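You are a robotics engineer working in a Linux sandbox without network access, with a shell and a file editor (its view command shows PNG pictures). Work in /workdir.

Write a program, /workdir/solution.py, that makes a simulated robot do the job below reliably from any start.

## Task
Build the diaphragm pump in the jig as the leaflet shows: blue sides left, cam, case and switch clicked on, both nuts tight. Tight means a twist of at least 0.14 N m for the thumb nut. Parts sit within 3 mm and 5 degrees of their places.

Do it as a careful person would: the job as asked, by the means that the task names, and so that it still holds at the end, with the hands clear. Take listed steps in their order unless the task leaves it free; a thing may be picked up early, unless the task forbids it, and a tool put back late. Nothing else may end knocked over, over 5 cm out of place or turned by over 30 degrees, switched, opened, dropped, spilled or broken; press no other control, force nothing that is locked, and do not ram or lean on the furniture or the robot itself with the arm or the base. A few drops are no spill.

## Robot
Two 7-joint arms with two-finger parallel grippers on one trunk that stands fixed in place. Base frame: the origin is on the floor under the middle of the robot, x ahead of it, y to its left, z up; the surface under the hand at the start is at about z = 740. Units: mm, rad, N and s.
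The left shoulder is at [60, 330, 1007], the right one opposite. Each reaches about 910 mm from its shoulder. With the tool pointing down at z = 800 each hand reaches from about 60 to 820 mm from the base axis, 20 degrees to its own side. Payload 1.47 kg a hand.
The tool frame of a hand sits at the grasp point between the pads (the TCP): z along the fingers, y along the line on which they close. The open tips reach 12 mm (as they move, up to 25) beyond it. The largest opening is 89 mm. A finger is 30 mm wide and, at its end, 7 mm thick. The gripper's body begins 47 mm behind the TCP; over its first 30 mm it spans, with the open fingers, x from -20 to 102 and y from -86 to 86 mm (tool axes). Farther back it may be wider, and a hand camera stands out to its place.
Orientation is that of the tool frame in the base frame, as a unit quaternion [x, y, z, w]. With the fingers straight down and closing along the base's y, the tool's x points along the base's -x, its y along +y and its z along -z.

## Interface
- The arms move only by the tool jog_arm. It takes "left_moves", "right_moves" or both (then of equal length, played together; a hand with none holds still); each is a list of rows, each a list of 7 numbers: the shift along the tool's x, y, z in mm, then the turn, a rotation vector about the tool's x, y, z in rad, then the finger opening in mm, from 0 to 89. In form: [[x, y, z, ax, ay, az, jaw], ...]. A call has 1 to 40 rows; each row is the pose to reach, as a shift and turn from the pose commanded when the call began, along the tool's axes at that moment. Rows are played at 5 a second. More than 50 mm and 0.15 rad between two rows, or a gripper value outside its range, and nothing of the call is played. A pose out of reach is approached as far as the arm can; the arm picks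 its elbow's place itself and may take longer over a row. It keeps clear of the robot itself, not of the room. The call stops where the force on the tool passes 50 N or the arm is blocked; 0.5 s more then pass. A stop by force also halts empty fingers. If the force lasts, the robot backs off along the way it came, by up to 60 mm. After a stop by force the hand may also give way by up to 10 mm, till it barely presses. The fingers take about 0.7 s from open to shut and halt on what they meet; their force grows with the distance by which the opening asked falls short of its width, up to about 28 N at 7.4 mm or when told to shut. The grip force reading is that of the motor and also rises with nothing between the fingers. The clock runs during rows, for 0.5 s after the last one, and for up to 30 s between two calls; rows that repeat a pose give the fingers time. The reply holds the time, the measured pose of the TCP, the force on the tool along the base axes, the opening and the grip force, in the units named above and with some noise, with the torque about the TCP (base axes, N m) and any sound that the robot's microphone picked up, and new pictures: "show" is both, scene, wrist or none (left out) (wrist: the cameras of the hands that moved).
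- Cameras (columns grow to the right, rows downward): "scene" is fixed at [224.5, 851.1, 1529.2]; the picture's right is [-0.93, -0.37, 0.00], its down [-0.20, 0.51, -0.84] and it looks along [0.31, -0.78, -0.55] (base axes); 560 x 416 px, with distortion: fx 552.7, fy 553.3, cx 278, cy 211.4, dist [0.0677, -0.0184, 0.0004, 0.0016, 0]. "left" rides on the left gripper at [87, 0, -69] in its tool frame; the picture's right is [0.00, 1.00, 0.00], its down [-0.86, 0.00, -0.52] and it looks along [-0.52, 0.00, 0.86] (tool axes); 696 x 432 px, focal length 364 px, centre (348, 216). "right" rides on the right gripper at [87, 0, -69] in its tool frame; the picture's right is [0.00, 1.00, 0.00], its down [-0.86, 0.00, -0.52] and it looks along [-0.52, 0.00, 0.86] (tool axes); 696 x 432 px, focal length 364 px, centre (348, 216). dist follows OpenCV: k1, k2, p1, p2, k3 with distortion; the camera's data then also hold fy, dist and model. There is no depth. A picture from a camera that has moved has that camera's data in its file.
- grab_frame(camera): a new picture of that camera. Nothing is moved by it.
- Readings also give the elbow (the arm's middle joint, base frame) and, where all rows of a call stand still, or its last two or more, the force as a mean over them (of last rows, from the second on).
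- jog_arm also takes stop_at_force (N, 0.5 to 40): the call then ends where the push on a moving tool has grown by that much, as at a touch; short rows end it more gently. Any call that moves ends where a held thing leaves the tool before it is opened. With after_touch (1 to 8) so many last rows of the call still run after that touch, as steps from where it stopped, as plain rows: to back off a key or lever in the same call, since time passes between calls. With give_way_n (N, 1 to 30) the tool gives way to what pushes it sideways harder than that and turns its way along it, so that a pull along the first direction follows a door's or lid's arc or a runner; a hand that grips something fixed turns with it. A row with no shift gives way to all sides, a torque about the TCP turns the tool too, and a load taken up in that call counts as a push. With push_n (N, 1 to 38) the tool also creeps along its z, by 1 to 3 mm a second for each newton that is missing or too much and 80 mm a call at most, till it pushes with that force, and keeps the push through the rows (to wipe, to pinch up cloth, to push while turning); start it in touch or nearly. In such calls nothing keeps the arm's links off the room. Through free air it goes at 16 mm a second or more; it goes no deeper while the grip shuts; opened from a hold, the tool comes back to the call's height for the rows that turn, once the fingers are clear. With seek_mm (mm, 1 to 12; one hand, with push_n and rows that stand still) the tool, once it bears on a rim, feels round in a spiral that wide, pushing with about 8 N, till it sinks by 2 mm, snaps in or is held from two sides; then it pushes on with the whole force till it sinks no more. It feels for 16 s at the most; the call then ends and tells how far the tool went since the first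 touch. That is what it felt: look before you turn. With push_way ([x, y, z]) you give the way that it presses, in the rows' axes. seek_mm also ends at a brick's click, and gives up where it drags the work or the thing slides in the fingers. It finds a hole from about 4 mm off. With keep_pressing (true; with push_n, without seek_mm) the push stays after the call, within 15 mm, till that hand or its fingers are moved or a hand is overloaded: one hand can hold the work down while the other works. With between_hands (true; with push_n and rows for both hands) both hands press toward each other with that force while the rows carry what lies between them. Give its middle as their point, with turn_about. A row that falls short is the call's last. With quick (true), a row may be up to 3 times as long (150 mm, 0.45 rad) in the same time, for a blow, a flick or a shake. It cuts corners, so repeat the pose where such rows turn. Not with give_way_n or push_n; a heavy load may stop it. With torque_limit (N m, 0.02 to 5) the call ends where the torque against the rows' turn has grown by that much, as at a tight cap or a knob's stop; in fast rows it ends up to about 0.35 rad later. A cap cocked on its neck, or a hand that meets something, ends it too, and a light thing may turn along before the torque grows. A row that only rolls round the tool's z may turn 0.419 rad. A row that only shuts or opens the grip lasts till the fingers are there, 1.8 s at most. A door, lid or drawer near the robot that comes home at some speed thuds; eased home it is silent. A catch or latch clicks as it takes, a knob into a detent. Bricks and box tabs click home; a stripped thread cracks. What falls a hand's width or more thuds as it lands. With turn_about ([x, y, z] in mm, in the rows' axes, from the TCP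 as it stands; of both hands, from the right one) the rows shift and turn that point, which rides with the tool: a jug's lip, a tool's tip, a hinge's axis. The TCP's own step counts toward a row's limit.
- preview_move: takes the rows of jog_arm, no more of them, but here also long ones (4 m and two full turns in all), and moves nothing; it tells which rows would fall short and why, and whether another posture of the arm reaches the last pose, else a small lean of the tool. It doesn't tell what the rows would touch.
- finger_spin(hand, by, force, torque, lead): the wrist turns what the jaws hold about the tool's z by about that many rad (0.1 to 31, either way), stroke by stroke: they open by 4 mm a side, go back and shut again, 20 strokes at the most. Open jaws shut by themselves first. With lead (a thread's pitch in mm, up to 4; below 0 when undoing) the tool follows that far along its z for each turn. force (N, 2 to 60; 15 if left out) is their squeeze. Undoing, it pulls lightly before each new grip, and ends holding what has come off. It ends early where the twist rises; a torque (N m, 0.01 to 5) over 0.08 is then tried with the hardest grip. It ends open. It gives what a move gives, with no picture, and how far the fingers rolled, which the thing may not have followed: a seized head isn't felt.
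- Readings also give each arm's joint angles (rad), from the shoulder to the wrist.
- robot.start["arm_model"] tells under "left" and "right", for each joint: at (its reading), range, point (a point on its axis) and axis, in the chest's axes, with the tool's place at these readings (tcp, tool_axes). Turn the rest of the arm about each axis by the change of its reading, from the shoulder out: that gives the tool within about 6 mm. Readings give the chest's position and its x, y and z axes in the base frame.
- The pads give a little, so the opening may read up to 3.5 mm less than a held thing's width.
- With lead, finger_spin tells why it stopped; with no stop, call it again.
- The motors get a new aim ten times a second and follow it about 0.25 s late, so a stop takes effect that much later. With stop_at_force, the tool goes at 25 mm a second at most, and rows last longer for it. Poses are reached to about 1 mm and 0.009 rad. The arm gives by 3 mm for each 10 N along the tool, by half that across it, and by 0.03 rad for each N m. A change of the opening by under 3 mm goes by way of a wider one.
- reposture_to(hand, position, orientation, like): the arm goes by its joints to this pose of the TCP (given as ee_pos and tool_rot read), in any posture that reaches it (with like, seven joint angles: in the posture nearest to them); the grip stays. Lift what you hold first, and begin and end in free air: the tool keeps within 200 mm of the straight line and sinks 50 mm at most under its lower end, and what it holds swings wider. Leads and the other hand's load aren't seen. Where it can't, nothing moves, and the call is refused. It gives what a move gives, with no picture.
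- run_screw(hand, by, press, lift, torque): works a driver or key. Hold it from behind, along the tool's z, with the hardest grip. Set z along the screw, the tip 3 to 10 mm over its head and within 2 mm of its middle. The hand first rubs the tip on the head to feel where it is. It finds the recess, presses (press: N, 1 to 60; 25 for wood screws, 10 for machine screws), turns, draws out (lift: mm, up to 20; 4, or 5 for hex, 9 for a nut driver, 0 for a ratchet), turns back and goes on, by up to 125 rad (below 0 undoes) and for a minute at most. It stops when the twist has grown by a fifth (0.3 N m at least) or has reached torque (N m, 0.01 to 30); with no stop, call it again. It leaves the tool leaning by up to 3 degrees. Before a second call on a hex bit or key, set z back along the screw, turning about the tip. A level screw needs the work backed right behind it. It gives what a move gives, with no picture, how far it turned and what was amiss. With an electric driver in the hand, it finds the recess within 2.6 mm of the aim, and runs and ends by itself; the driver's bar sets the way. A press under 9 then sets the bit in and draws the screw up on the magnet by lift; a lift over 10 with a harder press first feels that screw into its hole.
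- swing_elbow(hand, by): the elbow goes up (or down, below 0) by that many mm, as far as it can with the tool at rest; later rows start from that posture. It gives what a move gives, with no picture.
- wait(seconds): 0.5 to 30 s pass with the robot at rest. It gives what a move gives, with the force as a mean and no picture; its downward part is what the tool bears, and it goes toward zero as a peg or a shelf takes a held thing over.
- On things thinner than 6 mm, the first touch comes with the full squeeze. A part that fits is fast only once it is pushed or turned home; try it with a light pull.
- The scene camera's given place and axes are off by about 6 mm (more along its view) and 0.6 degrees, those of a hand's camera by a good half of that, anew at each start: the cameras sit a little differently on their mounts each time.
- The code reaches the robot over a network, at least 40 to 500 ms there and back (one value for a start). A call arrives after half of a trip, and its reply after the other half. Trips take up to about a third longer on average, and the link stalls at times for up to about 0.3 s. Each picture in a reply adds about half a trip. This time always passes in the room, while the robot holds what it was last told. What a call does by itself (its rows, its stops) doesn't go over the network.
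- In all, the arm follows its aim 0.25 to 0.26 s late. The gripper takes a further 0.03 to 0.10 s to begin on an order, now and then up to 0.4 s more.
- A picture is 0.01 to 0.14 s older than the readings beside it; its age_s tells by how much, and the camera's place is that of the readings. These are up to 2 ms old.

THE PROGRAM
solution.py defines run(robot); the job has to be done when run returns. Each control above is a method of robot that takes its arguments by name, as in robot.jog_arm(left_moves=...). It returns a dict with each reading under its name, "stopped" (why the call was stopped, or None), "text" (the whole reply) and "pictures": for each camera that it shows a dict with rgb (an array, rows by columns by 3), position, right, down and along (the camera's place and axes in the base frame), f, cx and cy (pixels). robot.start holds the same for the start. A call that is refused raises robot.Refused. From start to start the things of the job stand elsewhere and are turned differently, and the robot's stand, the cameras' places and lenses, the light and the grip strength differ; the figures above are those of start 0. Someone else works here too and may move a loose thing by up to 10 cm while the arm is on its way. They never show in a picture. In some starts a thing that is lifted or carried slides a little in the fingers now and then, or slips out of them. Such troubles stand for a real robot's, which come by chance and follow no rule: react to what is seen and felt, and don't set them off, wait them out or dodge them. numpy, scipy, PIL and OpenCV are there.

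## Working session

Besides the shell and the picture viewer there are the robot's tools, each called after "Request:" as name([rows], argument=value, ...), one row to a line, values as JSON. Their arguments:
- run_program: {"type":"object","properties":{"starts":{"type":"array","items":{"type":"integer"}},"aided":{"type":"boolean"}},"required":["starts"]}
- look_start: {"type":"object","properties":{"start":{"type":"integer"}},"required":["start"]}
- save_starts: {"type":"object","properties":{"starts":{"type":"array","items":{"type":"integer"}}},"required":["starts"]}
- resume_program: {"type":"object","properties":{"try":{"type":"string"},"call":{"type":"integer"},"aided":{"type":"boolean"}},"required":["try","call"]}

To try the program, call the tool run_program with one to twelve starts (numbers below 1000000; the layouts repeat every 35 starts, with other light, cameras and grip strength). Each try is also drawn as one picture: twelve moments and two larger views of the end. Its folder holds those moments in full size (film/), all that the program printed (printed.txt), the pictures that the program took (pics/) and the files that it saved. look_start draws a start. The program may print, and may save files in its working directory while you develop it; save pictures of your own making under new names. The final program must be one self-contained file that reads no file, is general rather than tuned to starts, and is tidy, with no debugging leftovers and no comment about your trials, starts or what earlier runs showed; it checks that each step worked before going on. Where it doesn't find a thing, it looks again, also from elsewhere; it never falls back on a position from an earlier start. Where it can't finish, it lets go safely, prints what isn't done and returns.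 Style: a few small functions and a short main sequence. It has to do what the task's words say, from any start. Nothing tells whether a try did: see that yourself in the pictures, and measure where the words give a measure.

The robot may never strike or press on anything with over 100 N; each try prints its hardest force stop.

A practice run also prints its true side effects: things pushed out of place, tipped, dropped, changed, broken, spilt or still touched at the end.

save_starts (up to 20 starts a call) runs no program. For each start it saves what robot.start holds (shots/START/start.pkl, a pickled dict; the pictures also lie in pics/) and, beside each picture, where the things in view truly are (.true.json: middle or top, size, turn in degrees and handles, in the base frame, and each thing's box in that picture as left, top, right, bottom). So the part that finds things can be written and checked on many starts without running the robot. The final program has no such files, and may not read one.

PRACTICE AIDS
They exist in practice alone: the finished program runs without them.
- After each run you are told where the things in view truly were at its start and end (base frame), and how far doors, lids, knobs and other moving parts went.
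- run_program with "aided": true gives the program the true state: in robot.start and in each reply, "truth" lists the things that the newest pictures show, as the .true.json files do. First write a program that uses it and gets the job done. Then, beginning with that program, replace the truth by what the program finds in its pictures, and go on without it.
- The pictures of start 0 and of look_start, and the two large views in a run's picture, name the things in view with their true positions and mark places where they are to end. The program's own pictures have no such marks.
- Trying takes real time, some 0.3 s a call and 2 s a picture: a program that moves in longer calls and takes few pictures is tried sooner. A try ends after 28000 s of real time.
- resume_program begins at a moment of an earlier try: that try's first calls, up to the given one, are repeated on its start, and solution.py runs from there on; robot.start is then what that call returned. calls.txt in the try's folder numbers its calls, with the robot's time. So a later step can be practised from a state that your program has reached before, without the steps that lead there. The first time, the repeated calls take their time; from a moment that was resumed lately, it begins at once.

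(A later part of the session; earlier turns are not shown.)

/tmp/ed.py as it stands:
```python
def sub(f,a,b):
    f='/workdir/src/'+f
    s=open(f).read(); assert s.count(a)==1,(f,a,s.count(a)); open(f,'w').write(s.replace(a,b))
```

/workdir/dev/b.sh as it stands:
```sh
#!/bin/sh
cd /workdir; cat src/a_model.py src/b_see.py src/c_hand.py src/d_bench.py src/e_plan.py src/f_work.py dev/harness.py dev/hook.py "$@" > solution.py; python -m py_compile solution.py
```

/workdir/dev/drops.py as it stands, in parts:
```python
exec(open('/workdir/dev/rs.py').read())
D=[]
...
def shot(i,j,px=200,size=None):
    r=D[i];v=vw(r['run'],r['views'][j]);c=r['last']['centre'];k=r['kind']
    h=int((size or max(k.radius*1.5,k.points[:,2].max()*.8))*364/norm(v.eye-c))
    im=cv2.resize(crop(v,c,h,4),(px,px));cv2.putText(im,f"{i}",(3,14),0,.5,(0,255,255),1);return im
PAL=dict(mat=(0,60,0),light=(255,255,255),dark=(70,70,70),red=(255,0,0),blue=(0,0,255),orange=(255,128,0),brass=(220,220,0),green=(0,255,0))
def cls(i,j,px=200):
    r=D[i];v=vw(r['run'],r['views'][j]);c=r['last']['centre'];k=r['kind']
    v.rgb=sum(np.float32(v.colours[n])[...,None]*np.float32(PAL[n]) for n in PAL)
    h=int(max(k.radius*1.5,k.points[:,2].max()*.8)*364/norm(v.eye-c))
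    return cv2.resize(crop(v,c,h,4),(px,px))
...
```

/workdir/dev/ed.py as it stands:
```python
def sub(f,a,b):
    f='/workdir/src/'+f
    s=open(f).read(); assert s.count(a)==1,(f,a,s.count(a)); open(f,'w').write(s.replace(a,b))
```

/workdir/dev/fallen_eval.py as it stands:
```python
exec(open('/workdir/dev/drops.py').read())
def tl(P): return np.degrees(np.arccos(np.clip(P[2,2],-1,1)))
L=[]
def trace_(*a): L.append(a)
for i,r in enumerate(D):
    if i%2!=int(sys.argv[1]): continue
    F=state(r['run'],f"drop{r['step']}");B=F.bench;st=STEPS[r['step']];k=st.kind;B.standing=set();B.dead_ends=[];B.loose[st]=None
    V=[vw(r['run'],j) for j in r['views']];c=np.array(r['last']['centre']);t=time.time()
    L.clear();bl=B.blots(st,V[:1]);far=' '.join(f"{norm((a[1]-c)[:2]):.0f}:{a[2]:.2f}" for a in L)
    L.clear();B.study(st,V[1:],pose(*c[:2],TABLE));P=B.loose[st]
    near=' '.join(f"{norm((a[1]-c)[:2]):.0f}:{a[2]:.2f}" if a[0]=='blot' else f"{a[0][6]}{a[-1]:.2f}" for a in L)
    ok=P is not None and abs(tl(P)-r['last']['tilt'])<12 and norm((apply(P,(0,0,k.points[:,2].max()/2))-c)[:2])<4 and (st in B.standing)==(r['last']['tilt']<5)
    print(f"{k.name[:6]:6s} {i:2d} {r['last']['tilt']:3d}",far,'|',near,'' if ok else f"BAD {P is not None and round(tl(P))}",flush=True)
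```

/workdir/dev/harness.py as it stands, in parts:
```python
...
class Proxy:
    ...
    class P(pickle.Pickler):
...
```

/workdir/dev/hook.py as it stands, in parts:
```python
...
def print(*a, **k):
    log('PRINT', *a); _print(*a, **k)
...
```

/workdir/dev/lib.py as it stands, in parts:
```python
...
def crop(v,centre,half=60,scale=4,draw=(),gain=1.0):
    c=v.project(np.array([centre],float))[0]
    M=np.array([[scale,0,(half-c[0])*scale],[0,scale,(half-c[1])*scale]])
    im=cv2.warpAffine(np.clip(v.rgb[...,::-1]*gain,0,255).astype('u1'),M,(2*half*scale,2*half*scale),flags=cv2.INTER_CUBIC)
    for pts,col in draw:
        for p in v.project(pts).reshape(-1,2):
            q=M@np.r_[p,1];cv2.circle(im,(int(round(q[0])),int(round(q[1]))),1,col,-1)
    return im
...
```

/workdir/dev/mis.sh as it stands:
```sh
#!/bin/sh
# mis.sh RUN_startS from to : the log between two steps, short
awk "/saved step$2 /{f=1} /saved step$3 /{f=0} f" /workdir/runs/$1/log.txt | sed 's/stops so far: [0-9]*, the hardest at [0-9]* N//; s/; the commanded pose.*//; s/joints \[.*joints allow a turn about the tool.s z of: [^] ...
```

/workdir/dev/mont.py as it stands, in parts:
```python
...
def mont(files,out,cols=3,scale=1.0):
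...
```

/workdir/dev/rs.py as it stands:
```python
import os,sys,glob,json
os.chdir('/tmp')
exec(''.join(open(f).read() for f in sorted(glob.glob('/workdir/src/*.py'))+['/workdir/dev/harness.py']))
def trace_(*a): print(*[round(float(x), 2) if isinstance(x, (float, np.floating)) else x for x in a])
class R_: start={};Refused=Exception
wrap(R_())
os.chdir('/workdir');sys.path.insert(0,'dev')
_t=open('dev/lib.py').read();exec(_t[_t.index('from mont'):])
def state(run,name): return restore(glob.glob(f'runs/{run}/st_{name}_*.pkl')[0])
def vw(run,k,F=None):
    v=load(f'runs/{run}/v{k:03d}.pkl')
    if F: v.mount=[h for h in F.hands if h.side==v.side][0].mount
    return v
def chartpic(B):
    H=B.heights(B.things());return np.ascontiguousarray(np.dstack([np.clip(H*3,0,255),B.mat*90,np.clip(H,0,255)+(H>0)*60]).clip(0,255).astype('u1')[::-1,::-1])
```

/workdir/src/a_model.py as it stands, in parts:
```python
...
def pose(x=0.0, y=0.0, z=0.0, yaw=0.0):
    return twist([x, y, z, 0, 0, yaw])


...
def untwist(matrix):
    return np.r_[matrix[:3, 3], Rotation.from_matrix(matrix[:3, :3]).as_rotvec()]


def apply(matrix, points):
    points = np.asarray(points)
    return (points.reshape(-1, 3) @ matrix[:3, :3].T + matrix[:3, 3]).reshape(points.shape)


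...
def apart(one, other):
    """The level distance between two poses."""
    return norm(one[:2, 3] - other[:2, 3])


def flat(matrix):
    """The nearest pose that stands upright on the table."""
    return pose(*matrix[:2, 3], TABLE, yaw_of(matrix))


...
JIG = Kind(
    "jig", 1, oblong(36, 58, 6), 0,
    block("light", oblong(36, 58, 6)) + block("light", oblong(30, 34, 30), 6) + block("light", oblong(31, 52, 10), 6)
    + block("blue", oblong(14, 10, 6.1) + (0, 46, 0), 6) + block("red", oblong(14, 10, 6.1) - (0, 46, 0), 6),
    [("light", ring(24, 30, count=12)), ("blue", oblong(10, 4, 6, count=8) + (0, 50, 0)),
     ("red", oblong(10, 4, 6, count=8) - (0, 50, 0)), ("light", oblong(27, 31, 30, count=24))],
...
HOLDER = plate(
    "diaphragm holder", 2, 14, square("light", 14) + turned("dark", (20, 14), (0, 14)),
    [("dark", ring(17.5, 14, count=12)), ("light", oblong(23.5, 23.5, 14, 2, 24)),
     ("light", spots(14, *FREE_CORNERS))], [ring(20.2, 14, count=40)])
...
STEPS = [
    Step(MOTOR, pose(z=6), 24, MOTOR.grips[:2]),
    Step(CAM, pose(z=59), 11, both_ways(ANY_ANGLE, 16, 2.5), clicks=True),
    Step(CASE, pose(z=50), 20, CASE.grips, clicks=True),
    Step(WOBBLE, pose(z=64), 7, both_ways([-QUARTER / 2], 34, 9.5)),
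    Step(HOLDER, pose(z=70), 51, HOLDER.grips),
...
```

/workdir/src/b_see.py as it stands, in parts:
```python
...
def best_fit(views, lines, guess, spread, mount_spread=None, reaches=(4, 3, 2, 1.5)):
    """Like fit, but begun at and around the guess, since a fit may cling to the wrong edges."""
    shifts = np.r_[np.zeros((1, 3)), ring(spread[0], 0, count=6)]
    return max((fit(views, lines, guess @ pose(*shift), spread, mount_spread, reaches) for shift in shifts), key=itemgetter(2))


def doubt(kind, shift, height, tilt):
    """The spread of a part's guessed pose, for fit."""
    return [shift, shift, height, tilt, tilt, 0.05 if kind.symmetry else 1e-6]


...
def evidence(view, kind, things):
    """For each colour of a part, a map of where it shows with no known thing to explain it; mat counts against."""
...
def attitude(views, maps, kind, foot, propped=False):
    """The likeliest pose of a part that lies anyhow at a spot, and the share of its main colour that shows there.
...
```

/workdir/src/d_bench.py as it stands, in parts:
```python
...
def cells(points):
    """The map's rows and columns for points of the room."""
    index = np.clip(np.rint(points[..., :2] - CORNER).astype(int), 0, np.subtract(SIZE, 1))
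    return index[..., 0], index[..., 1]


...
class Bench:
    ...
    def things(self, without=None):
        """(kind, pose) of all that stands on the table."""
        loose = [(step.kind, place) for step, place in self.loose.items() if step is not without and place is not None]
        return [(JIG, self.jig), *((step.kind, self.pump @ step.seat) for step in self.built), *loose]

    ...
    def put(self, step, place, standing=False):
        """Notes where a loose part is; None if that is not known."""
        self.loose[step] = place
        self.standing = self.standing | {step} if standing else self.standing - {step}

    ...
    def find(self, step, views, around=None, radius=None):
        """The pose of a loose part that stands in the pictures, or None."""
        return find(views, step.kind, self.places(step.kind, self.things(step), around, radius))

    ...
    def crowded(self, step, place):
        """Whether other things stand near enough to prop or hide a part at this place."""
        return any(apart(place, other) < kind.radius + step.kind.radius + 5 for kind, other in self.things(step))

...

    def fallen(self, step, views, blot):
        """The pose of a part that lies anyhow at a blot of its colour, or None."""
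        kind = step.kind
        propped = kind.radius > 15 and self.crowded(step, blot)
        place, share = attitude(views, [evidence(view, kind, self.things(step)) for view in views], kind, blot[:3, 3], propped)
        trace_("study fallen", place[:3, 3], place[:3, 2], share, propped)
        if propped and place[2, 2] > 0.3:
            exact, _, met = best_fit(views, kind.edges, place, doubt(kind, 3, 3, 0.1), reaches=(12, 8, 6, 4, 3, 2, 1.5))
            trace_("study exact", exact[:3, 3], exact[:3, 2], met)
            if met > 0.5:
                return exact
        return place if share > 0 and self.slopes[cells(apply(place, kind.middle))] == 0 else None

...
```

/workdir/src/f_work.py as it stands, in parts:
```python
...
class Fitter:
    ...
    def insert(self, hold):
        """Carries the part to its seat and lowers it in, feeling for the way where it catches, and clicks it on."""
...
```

Request:
run_program(starts=[36,37,39,43], aided=true)

```text
start 36: the program ran to its end; ended at 1634 s after 688 calls; force stops 0; side effects: none; picture: runs/035_start36/film.png
truly, at the start (base frame, mm): large motor middle [547.0, 223.0, 772.0], turned -14.0 degrees; wobble plate middle [558.0, 125.0, 748.0], turned -67.0 degrees; diaphragm holder middle [442.0, 244.0, 747.0], turned -43.0 degrees; valve plate middle [675.0, -51.0, 746.0], turned 66.0 degrees; blue inlet valve middle [534.0, -4.0, 748.0], turned -40.0 degrees; red outlet valve middle [573.0, 178.0, 748.0], turned -1.0 degrees; pump head middle [790.0, 179.0, 751.0], turned -13.0 degrees; brass cam middle [695.0, 250.0, 745.0], turned -55.0 degrees; crank case middle [626.0, 309.0, 775.0], turned 76.0 degrees; thumb nut middle [468.0, 55.0, 747.0], turned 19.0 degrees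; thumb nut middle [413.0, 66.0, 747.0], turned 9.0 degrees; pressure switch middle [592.0, -173.0, 753.0], turned 176.0 degrees; piped intake weight middle [707.0, 414.0, 757.0], turned 90.0 degrees; short intake tube middle [712.0, 465.0, 760.0]; piped bottle collar middle [743.0, 492.0, 770.0], turned -90.0 degrees; leaded lamp plate middle [767.0, 455.0, 770.0], turned -90.0 degrees
truly, at the end (base frame, mm): large motor middle [660.0, 126.0, 778.0], turned -92.0 degrees; diaphragm holder middle [661.0, 126.0, 817.0], turned -93.0 degrees; valve plate middle [660.0, 126.0, 830.0], turned -94.0 degrees; pump head middle [660.0, 126.0, 847.0], turned -94.0 degrees; crank case middle [660.0, 126.0, 826.0], turned 87.0 degrees; thumb nut middle [642.0, 146.0, 859.0], turned -2.0 degrees; thumb nut middle [678.0, 106.0, 859.0], turned -40.0 degrees; pressure switch middle [660.0, 126.0, 865.0], turned -76.0 degrees; piped intake weight middle [707.0, 414.0, 757.0], turned 90.0 degrees; short intake tube middle [712.0, 465.0, 760.0]; piped bottle collar middle [743.0, 492.0, 770.0], turned -90.0 degrees; leaded lamp plate middle [767.0, 455.0, 770.0], turned -90.0 degrees; pump clamp middle [545.0, 740.0, 752.0], turned -90.0 degrees; leaded battery cell middle [717.0, 588.0, 765.0], turned -180.0 degrees; black cell wire middle [736.0, 567.0, 757.0]; short feed tube middle [769.0, 500.0, 773.0]
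Mishap: forced.
Mishap: forced.
Mishap: forced.
Mishap: the fingers missed the blue inlet valve.
Mishap: forced.
The pump is built.

start 37: the program ran to its end; ended at 820 s after 346 calls; force stops 0; side effects: none; picture: runs/035_start37/film.png
truly, at the start (base frame, mm): large motor middle [531.0, 51.0, 772.0], turned -116.0 degrees; wobble plate middle [734.0, -161.0, 748.0], turned 77.0 degrees; diaphragm holder middle [522.0, -77.0, 747.0], turned 4.0 degrees; valve plate middle [776.0, 75.0, 746.0], turned 55.0 degrees; blue inlet valve middle [578.0, 224.0, 748.0], turned -12.0 degrees; red outlet valve middle [704.0, 117.0, 748.0], turned -135.0 degrees; pump head middle [734.0, -240.0, 751.0], turned 8.0 degrees; brass cam middle [754.0, -28.0, 745.0], turned 32.0 degrees; crank case middle [682.0, 188.0, 775.0], turned -111.0 degrees; thumb nut middle [496.0, -10.0, 747.0], turned 100.0 degrees; thumb nut middle [628.0, -81.0, 747.0], turned 80.0 degrees; pressure switch middle [584.0, -191.0, 753.0], turned -166.0 degrees
truly, at the end (base frame, mm): large motor middle [532.0, 51.0, 772.0], turned -116.0 degrees; wobble plate middle [734.0, -161.0, 748.0], turned 77.0 degrees; diaphragm holder middle [522.0, -77.0, 747.0], turned 4.0 degrees; valve plate middle [776.0, 75.0, 746.0], turned 55.0 degrees; blue inlet valve middle [578.0, 224.0, 748.0], turned -12.0 degrees; red outlet valve middle [704.0, 117.0, 748.0], turned -135.0 degrees; pump head middle [734.0, -240.0, 751.0], turned 8.0 degrees; brass cam middle [754.0, -28.0, 745.0], turned 32.0 degrees; crank case middle [682.0, 188.0, 775.0], turned -111.0 degrees; thumb nut middle [496.0, -10.0, 747.0], turned 100.0 degrees; thumb nut middle [628.0, -81.0, 747.0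], turned 80.0 degrees; pressure switch middle [584.0, -191.0, 753.0], turned -166.0 degrees; short intake tube middle [712.0, 365.0, 760.0]; piped intake weight middle [707.0, 314.0, 757.0], turned 90.0 degrees; leaded lamp plate middle [767.0, 355.0, 770.0], turned -90.0 degrees
Mishap: the motor slid in the fingers.
Not done: the motor was not found; not fitted: motor, cam, crank case, wobble plate, diaphragm holder, valve plate, blue inlet valve, red outlet valve, pump head, thumb nut, thumb nut, pressure switch.

start 39: the program ran to its end; ended at 1997 s after 802 calls; force stops 0; side effects: none; picture: runs/035_start39/film.png
truly, at the start (base frame, mm): large motor middle [452.0, 37.0, 772.0], turned -31.0 degrees; wobble plate middle [670.0, 119.0, 748.0], turned 158.0 degrees; diaphragm holder middle [353.0, 150.0, 747.0], turned 107.0 degrees; valve plate middle [670.0, -87.0, 746.0], turned 82.0 degrees; blue inlet valve middle [461.0, -76.0, 748.0], turned 64.0 degrees; red outlet valve middle [722.0, -211.0, 748.0], turned -149.0 degrees; pump head middle [368.0, -151.0, 751.0], turned -59.0 degrees; brass cam middle [709.0, 13.0, 745.0], turned 153.0 degrees; crank case middle [545.0, 139.0, 775.0], turned -76.0 degrees; thumb nut middle [529.0, 10.0, 747.0], turned -125.0 degrees; thumb nut middle [530.0, -93.0, 747.0], turned -16.0 degrees; pressure switch middle [635.0, -179.0, 753.0], turned -103.0 degrees; piped intake weight middle [657.0, 314.0, 757.0], turned 90.0 degrees; short intake tube middle [662.0, 365.0, 760.0]; pump leaflet middle [891.0, -82.0, 873.0], turned -91.0 degrees; piped bottle collar middle [693.0, 392.0, 770.0], turned -90.0 degrees
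truly, at the end (base frame, mm): large motor middle [610.0, 26.0, 778.0], turned -93.0 degrees; diaphragm holder middle [610.0, 26.0, 817.0], turned 86.0 degrees; valve plate middle [610.0, 26.0, 830.0], turned -94.0 degrees; pump head middle [610.0, 26.0, 847.0], turned -94.0 degrees; crank case middle [610.0, 26.0, 826.0], turned -94.0 degrees; thumb nut middle [592.0, 46.0, 859.0], turned 2.0 degrees; thumb nut middle [628.0, 5.0, 859.0], turned -61.0 degrees; pressure switch middle [610.0, 26.0, 865.0], turned -83.0 degrees; piped intake weight middle [657.0, 314.0, 757.0], turned 90.0 degrees
Mishap: forced.
Mishap: forced.
Mishap: forced.
Mishap: forced.
Mishap: forced.
Mishap: the pump head has been moved.
Mishap: forced.
Mishap: forced.
The pump is built.

start 43: the program ran to its end; ended at 2154 s after 910 calls; force stops 0; side effects: none; picture: runs/035_start43/film.png
truly, at the start (base frame, mm): large motor middle [762.0, 81.0, 772.0], turned 111.0 degrees; wobble plate middle [663.0, 241.0, 748.0], turned 165.0 degrees; diaphragm holder middle [536.0, 129.0, 747.0], turned -121.0 degrees; valve plate middle [708.0, -28.0, 746.0], turned 13.0 degrees; blue inlet valve middle [492.0, -62.0, 748.0], turned 53.0 degrees; red outlet valve middle [767.0, 1.0, 748.0], turned -18.0 degrees; pump head middle [696.0, -121.0, 751.0], turned -26.0 degrees; brass cam middle [747.0, 160.0, 745.0], turned -44.0 degrees; crank case middle [539.0, 302.0, 775.0], turned 150.0 degrees; thumb nut middle [618.0, -18.0, 747.0], turned 146.0 degrees; thumb nut middle [486.0, 30.0, 747.0], turned -162.0 degrees; pressure switch middle [545.0, -133.0, 753.0], turned 138.0 degrees
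truly, at the end (base frame, mm): large motor middle [660.0, 125.0, 778.0], turned 87.0 degrees; diaphragm holder middle [660.0, 125.0, 817.0], turned -92.0 degrees; valve plate middle [659.0, 125.0, 830.0], turned -92.0 degrees; pump head middle [660.0, 125.0, 847.0], turned -92.0 degrees; crank case middle [660.0, 125.0, 826.0], turned 88.0 degrees; thumb nut middle [678.0, 105.0, 859.0], turned 131.0 degrees; thumb nut middle [642.0, 145.0, 859.0], turned 175.0 degrees; pressure switch middle [660.0, 125.0, 865.0], turned -130.0 degrees; piped intake weight middle [707.0, 414.0, 757.0], turned 90.0 degrees; short intake tube middle [712.0, 465.0, 760.0]; piped bottle collar middle [743.0, 492.0, 770.0], turned -90.0 degrees; leaded lamp plate middle [767.0, 455.0, 770.0], turned -90.0 degrees
Mishap: forced.
Mishap: forced.
Mishap: the left hand was stopped on its way.
Mishap: forced.
Mishap: forced.
Mishap: forced.
Mishap: forced.
Mishap: forced.
Mishap: forced.
Mishap: forced.
The pump is built.
```

```bash
cd /workdir; sh dev/mis.sh 035_start37 0 1 200 | head -50; grep -n "view" runs/035_start37/log.txt | awk '$NF>=85' | head -12 | tr '\n' ';'; echo; sh dev/mis.sh 035_start36 6 7 200 | head -40
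```

```text
== saved step0 at call 84
[85] plan motor left [531.15  51.4   -0.46] roll 1.64 lean 0.0 cost 0.83 goal False
[88] hover [ 0.13 -0.55 -0.    0.   -0.   -0.  ] [0.45, 0.43]
[93] taken [ 0.24 -0.31  0.05  0.   -0.    0.  ] 0.54 30.0
[96] carried 0 0.93 30.0
   #98 t212 jog_arm left {'stop_at_force': 4} pos [660.4  25.  817. ] F [ 0.6 -0.7 -1.3] T [ 0.   -0.02 -0.03] w 30.0 g 28.2 | stopped in row 6 (left hand): the force on the tool changed by as much as
   #99 t213 jog_arm left {'push_n': 7} pos [660.6  25.  817. ] F [-2.8  1.1  5.8] T [0.07 0.09 0.02] w 30.0 g 27.6 | 
[102] carried 11 0.21 30.0
PRINT Mishap: the motor slid in the fingers.
   #105 t220 jog_arm left {'stop_at_force': 3} pos [531.4  51.1 811. ] F [-0.3 -0.1 -1. ] T [ 0.   -0.01  0.  ] w 30.0 g 27.9 | stopped in row 4 (left hand): the force on the tool changed by as much a
[119] study upright [532.04  51.19 739.88   0.    -0.     2.68] 0.38
[119] blot [552.  52. 740.] 0.12
[119] study fallen [531.8   52.37 740.28] [ 0.01 -0.01  1.  ] -0.42 False
[125] blot [538.  58. 740.] 0.16
[137] study upright [531.87  51.2  739.9   -0.     0.     2.68] 0.33
[137] blot [554.  48. 740.] 0.12
[137] study fallen [532.12  51.8  740.1 ] [ 0. -0.  1.] -0.39 False
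[188] blot [530.  56. 740.] 0.3
[188] blot [ 774. -318.  740.] 0.29
[188] blot [ 736. -316.  740.] 0.21
[201] study upright [531.95  50.98 740.01   0.     0.     2.67] 0.35
[201] blot [554.  50. 740.] 0.1
[201] study fallen [530.81  50.38 740.25] [ 0.01 -0.    1.  ] -0.43 False
[214] study upright [531.89  51.1  740.    -0.     0.     0.12] 0.24
[214] blot [558.  46. 740.] 0.11
[214] study fallen [532.38  52.1  740.06] [ 0. -0.  1.] -0.39 False
[288] blot [ 306. -260.  740.] 0.21
[288] blot [848. 200. 740.] 0.21
[288] blot [ 782. -318.  740.] 0.2
[301] study upright [531.81  51.22 740.01  -0.     0.     2.68] 0.37
[301] blot [552.  52. 740.] 0.11
[301] study fallen [532.52  51.97 740.04] [ 0. -0.  1.] -0.41 False
PRINT Not done: the motor was not found; not fitted: motor, cam, crank case, wobble plate, diaphragm holder, valve plate, blue inlet valve, red outlet valve, pump head, thumb nut, thumb nut, pressure 
JOINTS [-1.61  0.92  1.48  0.62 -1.99  1.11 -2.62] [ 0.2   1.76  2.27  2.63 -0.81  2.33  1.99]
31:   view 27 left call 88;35:   view 28 left call 93;37:   view 29 left call 96;44:   view 30 left call 102;48:   view 31 left call 110;49:   view 32 left call 113;50:   view 33 left call 116;51:   view 34 left call 119;55:   view 35 left call 122;56:   view 36 left call 125;58:   view 37 left call 128;59:   view 38 left call 131;
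== saved step6 at call 302
[302] plan blue inlet valve left [532.73  -1.96   0.2 ] roll 1.49 lean 0.0 cost 0.64 goal False
[305] hover [ 0.52 -2.01 -0.   -0.    0.    0.  ] [0.29, 0.62]
[310] taken [-0.33  0.82  0.04 -0.    0.   -0.  ] 0.91 14.2
   #313 t601 jog_arm left {'stop_at_force': 3} pos [669.2 143.1 874. ] F [ 0.1 -0.3  0.1] T [-0.02  0.01 -0.02] w 14.2 g 27.9 | 
FORCED DROP over seat 9.697392926296759 10.211896654332236
PRINT Mishap: forced.
   TRUTH {'name': 'blue inlet valve', 'centre': [660.0, 139.0, 840.0], 'size': [14.0, 14.0, 16.0], 'yaw': -41.0, 'tilt': 43, 'foot_top_z': [828.0, 852.0]}
[328] inspect [ 2.81  0.44 -2.57  0.22  0.04 -1.2 ] 0.26
[328] blot [660. 144. 836.] 0.26
[328] study fallen [653.44 139.48 842.99] [ 1.   -0.04 -0.  ] 0.16 False
[328] plan blue inlet valve left [653.44 139.48  -1.02] roll 3.4 lean 0.1 cost 18.64 goal (array([477.39, -53.48, 742.7 ]), np.float64(0.93))
PRINT Mishap: the fingers missed the blue inlet valve.
[347] inspect [-2.63  2.14 -0.35 -0.56 -0.74 -1.2 ] 0.2
[347] blot [658. 142. 836.] 0.17
[347] blot [622. 120. 740.] 0.08
[347] study fallen [666.65 126.77 842.99] [-0.38  0.93  0.03] 0.16 False
[347] plan blue inlet valve left [666.65 126.77   1.25] roll 0.69 lean 0.0 cost 35.47 goal (array([481.21, 153.07, 746.99]), np.float64(0.03))
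   #355 t710 jog_arm left {'stop_at_force': 3} pos [470.3 146.  776.1] F [ 0.6 -0.4  0.3] T [ 0.02  0.03 -0.01] w 13.9 g 26.1 | stopped in row 5 (left hand): the force on the tool changed by as much a
[371] study upright [486.53 146.21 740.03   0.     0.     0.  ] 0.46
[371] plan blue inlet valve left [486.53 146.21   0.39] roll 1.48 lean 0.0 cost 0.62 goal False
[374] hover [ 0.02  0.35 -0.   -0.    0.   -0.  ] [0.54, 0.33]
[379] taken [-0.45  0.19 -0.03 -0.    0.    0.  ] 0.87 14.0
[382] carried 0 0.85 14.0
   #387 t774 jog_arm left {'stop_at_force': 4} pos [669.6 142.8 864. ] F [ 0.5 -0.9  1.1] T [-0.03  0.02 -0.01] w 14.0 g 27.8 | 
[395] inspect [ 1.05 -0.64  0.09 -0.67 -0.58 -1.2 ] 0.73
== done blue inlet valve, cpu 15
```

```bash
cd /workdir; export OMP_NUM_THREADS=1 OPENBLAS_NUM_THREADS=1; cat > /tmp/v1.py <<'E'
exec(open('/workdir/dev/drops.py').read())
ims=[];c=(532,51,765)
for mode in (0,1):
  for k in (31,32,33,34):
    v=vw('035_start37',k);h=int(50*364/norm(v.eye-np.array(c)))
    if mode: v.rgb=sum(np.float32(v.colours[n])[...,None]*np.float32(PAL[n]) for n in PAL)
    ims.append(cv2.resize(crop(v,c,h,3),(300,300)))
mont(ims,'/tmp/m.png',4)
E
python /tmp/v1.py; grep -h -A3 "study upright" runs/03[1-5]_*/log.txt | grep -E "study upright|plan" | awk '/upright/{m=$NF} /plan/{if(m!="")print $3,m; m=""}' | sort | awk '{a[$1]=a[$1]" "$2} END{for(k in a)print k,a[k]}'
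```

```text
wobble  0.26 0.42 0.58 0.6 0.65 0.67 0.71 0.72 0.78 0.79
red  0.27 0.33 0.43 0.55 0.68 0.78 0.86
pump  0.14 0.14 0.14 0.14 0.14 0.18 0.33 0.36 0.62 0.68 0.69 0.71 0.75
motor  0.44 0.45 0.53 0.54 0.57 0.59 0.59 0.61
thumb  0.17 0.26 0.27 0.28 0.29 0.37 0.38 0.38 0.39 0.44 0.46 0.47 0.48 0.52 0.74
pressure  0.39 0.56 0.72
crank  0.19 0.2 0.21 0.21 0.22 0.37 0.44 0.57 0.6 0.6 0.68 0.68 0.71 0.72 0.77 0.79 0.81
valve  0.8 0.81 0.84 0.84 0.86 0.9
diaphragm  0.49 0.55 0.56 0.75 0.77 0.77 0.77 0.79 0.81 0.82 0.82
cam  0.24 0.24 0.27 0.27 0.3 0.31 0.42 0.49 0.49 0.53 0.54 0.54 0.55 0.56 0.56 0.56 0.56 0.56 0.57 0.58 0.58 0.58 0.59 0.59 0.59 0.6 0.6 0.62 0.63 0.64 0.69 0.69 0.72 0.77
blue  0.41 0.46 0.46 0.49 0.58 0.64 0.67 0.7 0.75 0.92
```

View /tmp/m.png

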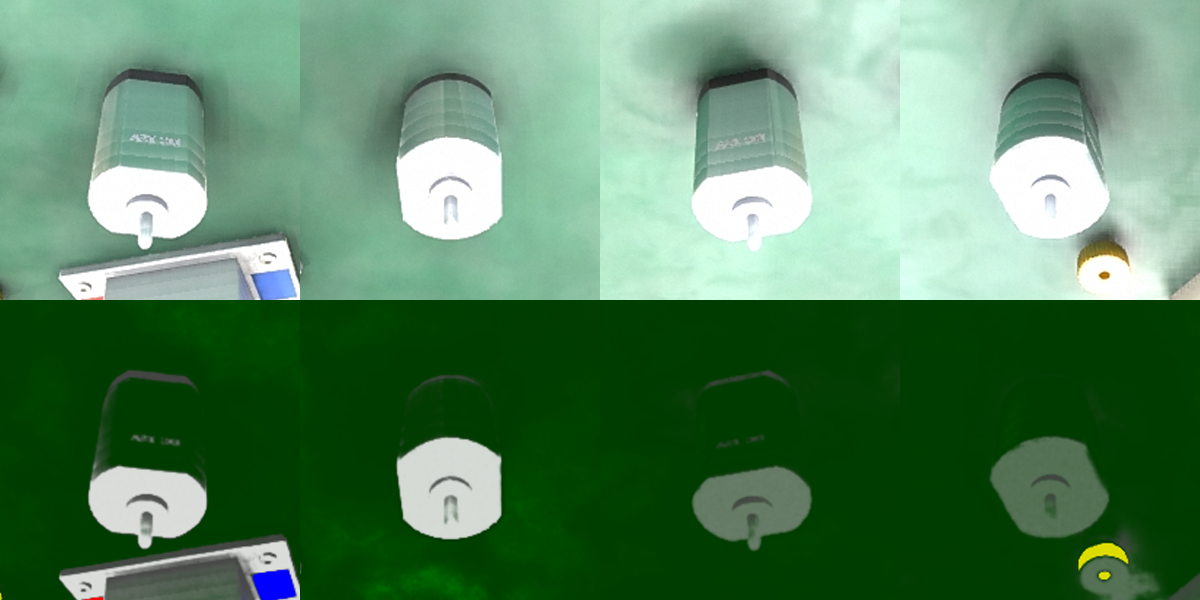

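```bash
cd /workdir; export OMP_NUM_THREADS=1 OPENBLAS_NUM_THREADS=1; cat > /tmp/e4.py <<'E'
import sys;sys.path.insert(0,'/workdir/dev')
from ed import sub
s=open('/workdir/src/d_bench.py').read()
sub('d_bench.py',s[s.index('    def fallen('):],'''    def fallen(self, step, views, guess):
        """The pose of a part that lies anyhow near a spot, and whether the pictures bear it out."""
        kind, blots = step.kind, self.blots(step, views, guess, 50)
        if not blots:
            return None, False
        propped = kind.radius > 15 and self.crowded(step, blots[0])
        place, share = attitude(views, [evidence(view, kind, self.things(step)) for view in views], kind, blots[0][:3, 3], propped)
        trace_("study fallen", place[:3, 3], place[:3, 2], share, propped)
        if propped and place[2, 2] > 0.3:
            exact, _, met = best_fit(views, kind.edges, place, doubt(kind, 3, 3, 0.1), reaches=(12, 8, 6, 4, 3, 2, 1.5))
            trace_("study exact", exact[:3, 3], exact[:3, 2], met)
            if met > 0.5:
                return exact, True
        return place, share > 0 and self.slopes[cells(apply(place, kind.middle))] == 0

    def study(self, step, views, guess):
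        """The pose of a part near a spot that the pictures show from all sides, or None; and whether it stands on the table."""
        kind, masked = step.kind, self.masked(views)
        seated = self.seated(step, views) if apart(guess, self.jig) < JIG.radius else None
        if seated is not None:
            return seated, False
        upright, met = self.find(step, masked, guess, 110), 0
        if upright is not None:
            upright, _, met = best_fit(masked, kind.edges, upright, doubt(kind, 1.5, 0.1, 0.001), reaches=(3, 2, 1.5))
            trace_("study upright", untwist(upright), met)
        place, likely = self.fallen(step, views, guess) if met < 0.42 else (None, False)
        level = place is not None and place[2, 2] > 0.99
        if (met > 0.3 and not likely) or (met > 0 and level and norm((place - upright)[:3, 3]) < 3):
            return flat(upright), True
        if level and upright is None and not self.crowded(step, place):     # its top would have shown
            place = place @ kind.over
        return place if likely else None, False
''')
E
python /tmp/e4.py
cat > /tmp/t3.py <<'E'
exec(open('/workdir/dev/rs.py').read())
for run,k,ks,g in (('035_start37',0,(31,32,33,34),(532,51,740.)),('035_start37',0,(37,38,39,40),(538,58,740.)),('034_start47',8,(140,141,142,143),(576,26,740.)),('034_start45',2,(88,89,90,91),None),('034_start51',4,(84,85,86,87),(606,108,740))):
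    F=state(run,f'step{k}');B=F.bench;st=STEPS[k];B.put(st,None);print(run)
    V=[vw(run,j) for j in ks];P,s=B.study(st,V,pose(*g) if g else B.pump@st.seat)
    print('  ->',P is not None and (P[:3,3],P[:3,2]),s)
E
python /tmp/t3.py
sed -i 's/L.clear();B.study(st,V\[1:\],pose(\*c\[:2\],TABLE));P=B.loose\[st\]/L.clear();B.put(st,*B.study(st,V[1:],pose(*c[:2],TABLE)));P=B.loose[st]/; s/f"{a\[0\]\[6\]}{a\[-1\]:.2f}"/f"{a[0][6]}{(a[3] if len(a)>3 else a[-1]):.2f}"/' dev/fallen_eval.py
(python dev/fallen_eval.py 0 > /tmp/c0.txt 2>&1 &  python dev/fallen_eval.py 1 > /tmp/c1.txt 2>&1; wait); cat /tmp/c0.txt /tmp/c1.txt | wc -l; grep -h -E "BAD|Error|error" /tmp/c0.txt /tmp/c1.txt
```

```text
035_start37
study upright [532.04  51.19 739.88   0.    -0.     2.68] 0.38
blot [552.  52. 740.] 0.12
study fallen [531.8   52.37 740.28] [ 0.01 -0.01  1.  ] -0.42 False
  -> (array([532.04,  51.19, 740.  ]), array([0., 0., 1.])) True
035_start37
study upright [531.87  51.2  739.9   -0.     0.     2.68] 0.33
blot [554.  48. 740.] 0.12
study fallen [532.12  51.8  740.1 ] [ 0. -0.  1.] -0.39 False
  -> (array([531.87,  51.2 , 740.  ]), array([0., 0., 1.])) True
034_start47
inspect [-1.49  0.76  0.71 -0.1   7.83 -3.48] 0.24
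blot [576.  26. 740.] 0.34
study fallen [572.74  22.44 758.28] [0.08 0.43 0.9 ] 0.57 True
study exact [573.2   22.31 759.6 ] [-0.17  0.56  0.81] 0.71
  -> (array([573.2 ,  22.31, 759.6 ]), array([-0.17,  0.56,  0.81])) False
034_start45
inspect [-0.12  0.16  1.21 -0.15  0.03  1.51] 0.78
  -> (array([609.97, 125.15, 791.21]), array([0., 0., 1.])) False
034_start51
blot [606. 108. 740.] 0.36
study fallen [605.57 108.25 740.04] [ 0. -0.  1.] 0.56 False
  -> (array([605.58, 108.24, 754.04]), array([-0.,  0., -1.])) False
80
thumb  18  90 89:0.49 123:0.14 | u0.61 BAD 0
cam    48 180 2:0.51 222:0.15 125:0.09 | u0.85 BAD 0
wobble 64   0 62:0.43 | 1:0.36 50:0.09 f0.24 BAD 178
cam    13 180 1:0.50 | u0.85 BAD 0
pressu 17   0 425:0.50 |  BAD False
blue i 19   0 191:0.21 243:0.08 |  BAD False
```

```bash
cd /workdir; export OMP_NUM_THREADS=1 OPENBLAS_NUM_THREADS=1; python - <<'E'
import sys;sys.path.insert(0,'/workdir/dev')
from ed import sub
sub('d_bench.py','''        if level and upright is None and not self.crowded(step, place):     # its top would have shown
            place = place @ kind.over
''','''        if kind is HOLDER and level and upright is None and not self.crowded(step, place):
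            place = place @ kind.over                   # what looked like its diaphragm is the hollow underneath
''')
E
cat > /tmp/v1.py <<'E'
exec(open('/workdir/dev/drops.py').read())
mont([shot(64,j,240) for j in range(5)]+[cls(64,j,240) for j in range(5)],'/tmp/m.png',5)
E
python /tmp/v1.py
```

```text
Traceback (most recent call last):
  File "/tmp/v1.py", line 2, in <module>
    mont([shot(64,j,240) for j in range(5)]+[cls(64,j,240) for j in range(5)],'/tmp/m.png',5)
          ~~~~^^^^^^^^^^
  File "<string>", line 8, in shot
IndexError: list index out of range
```

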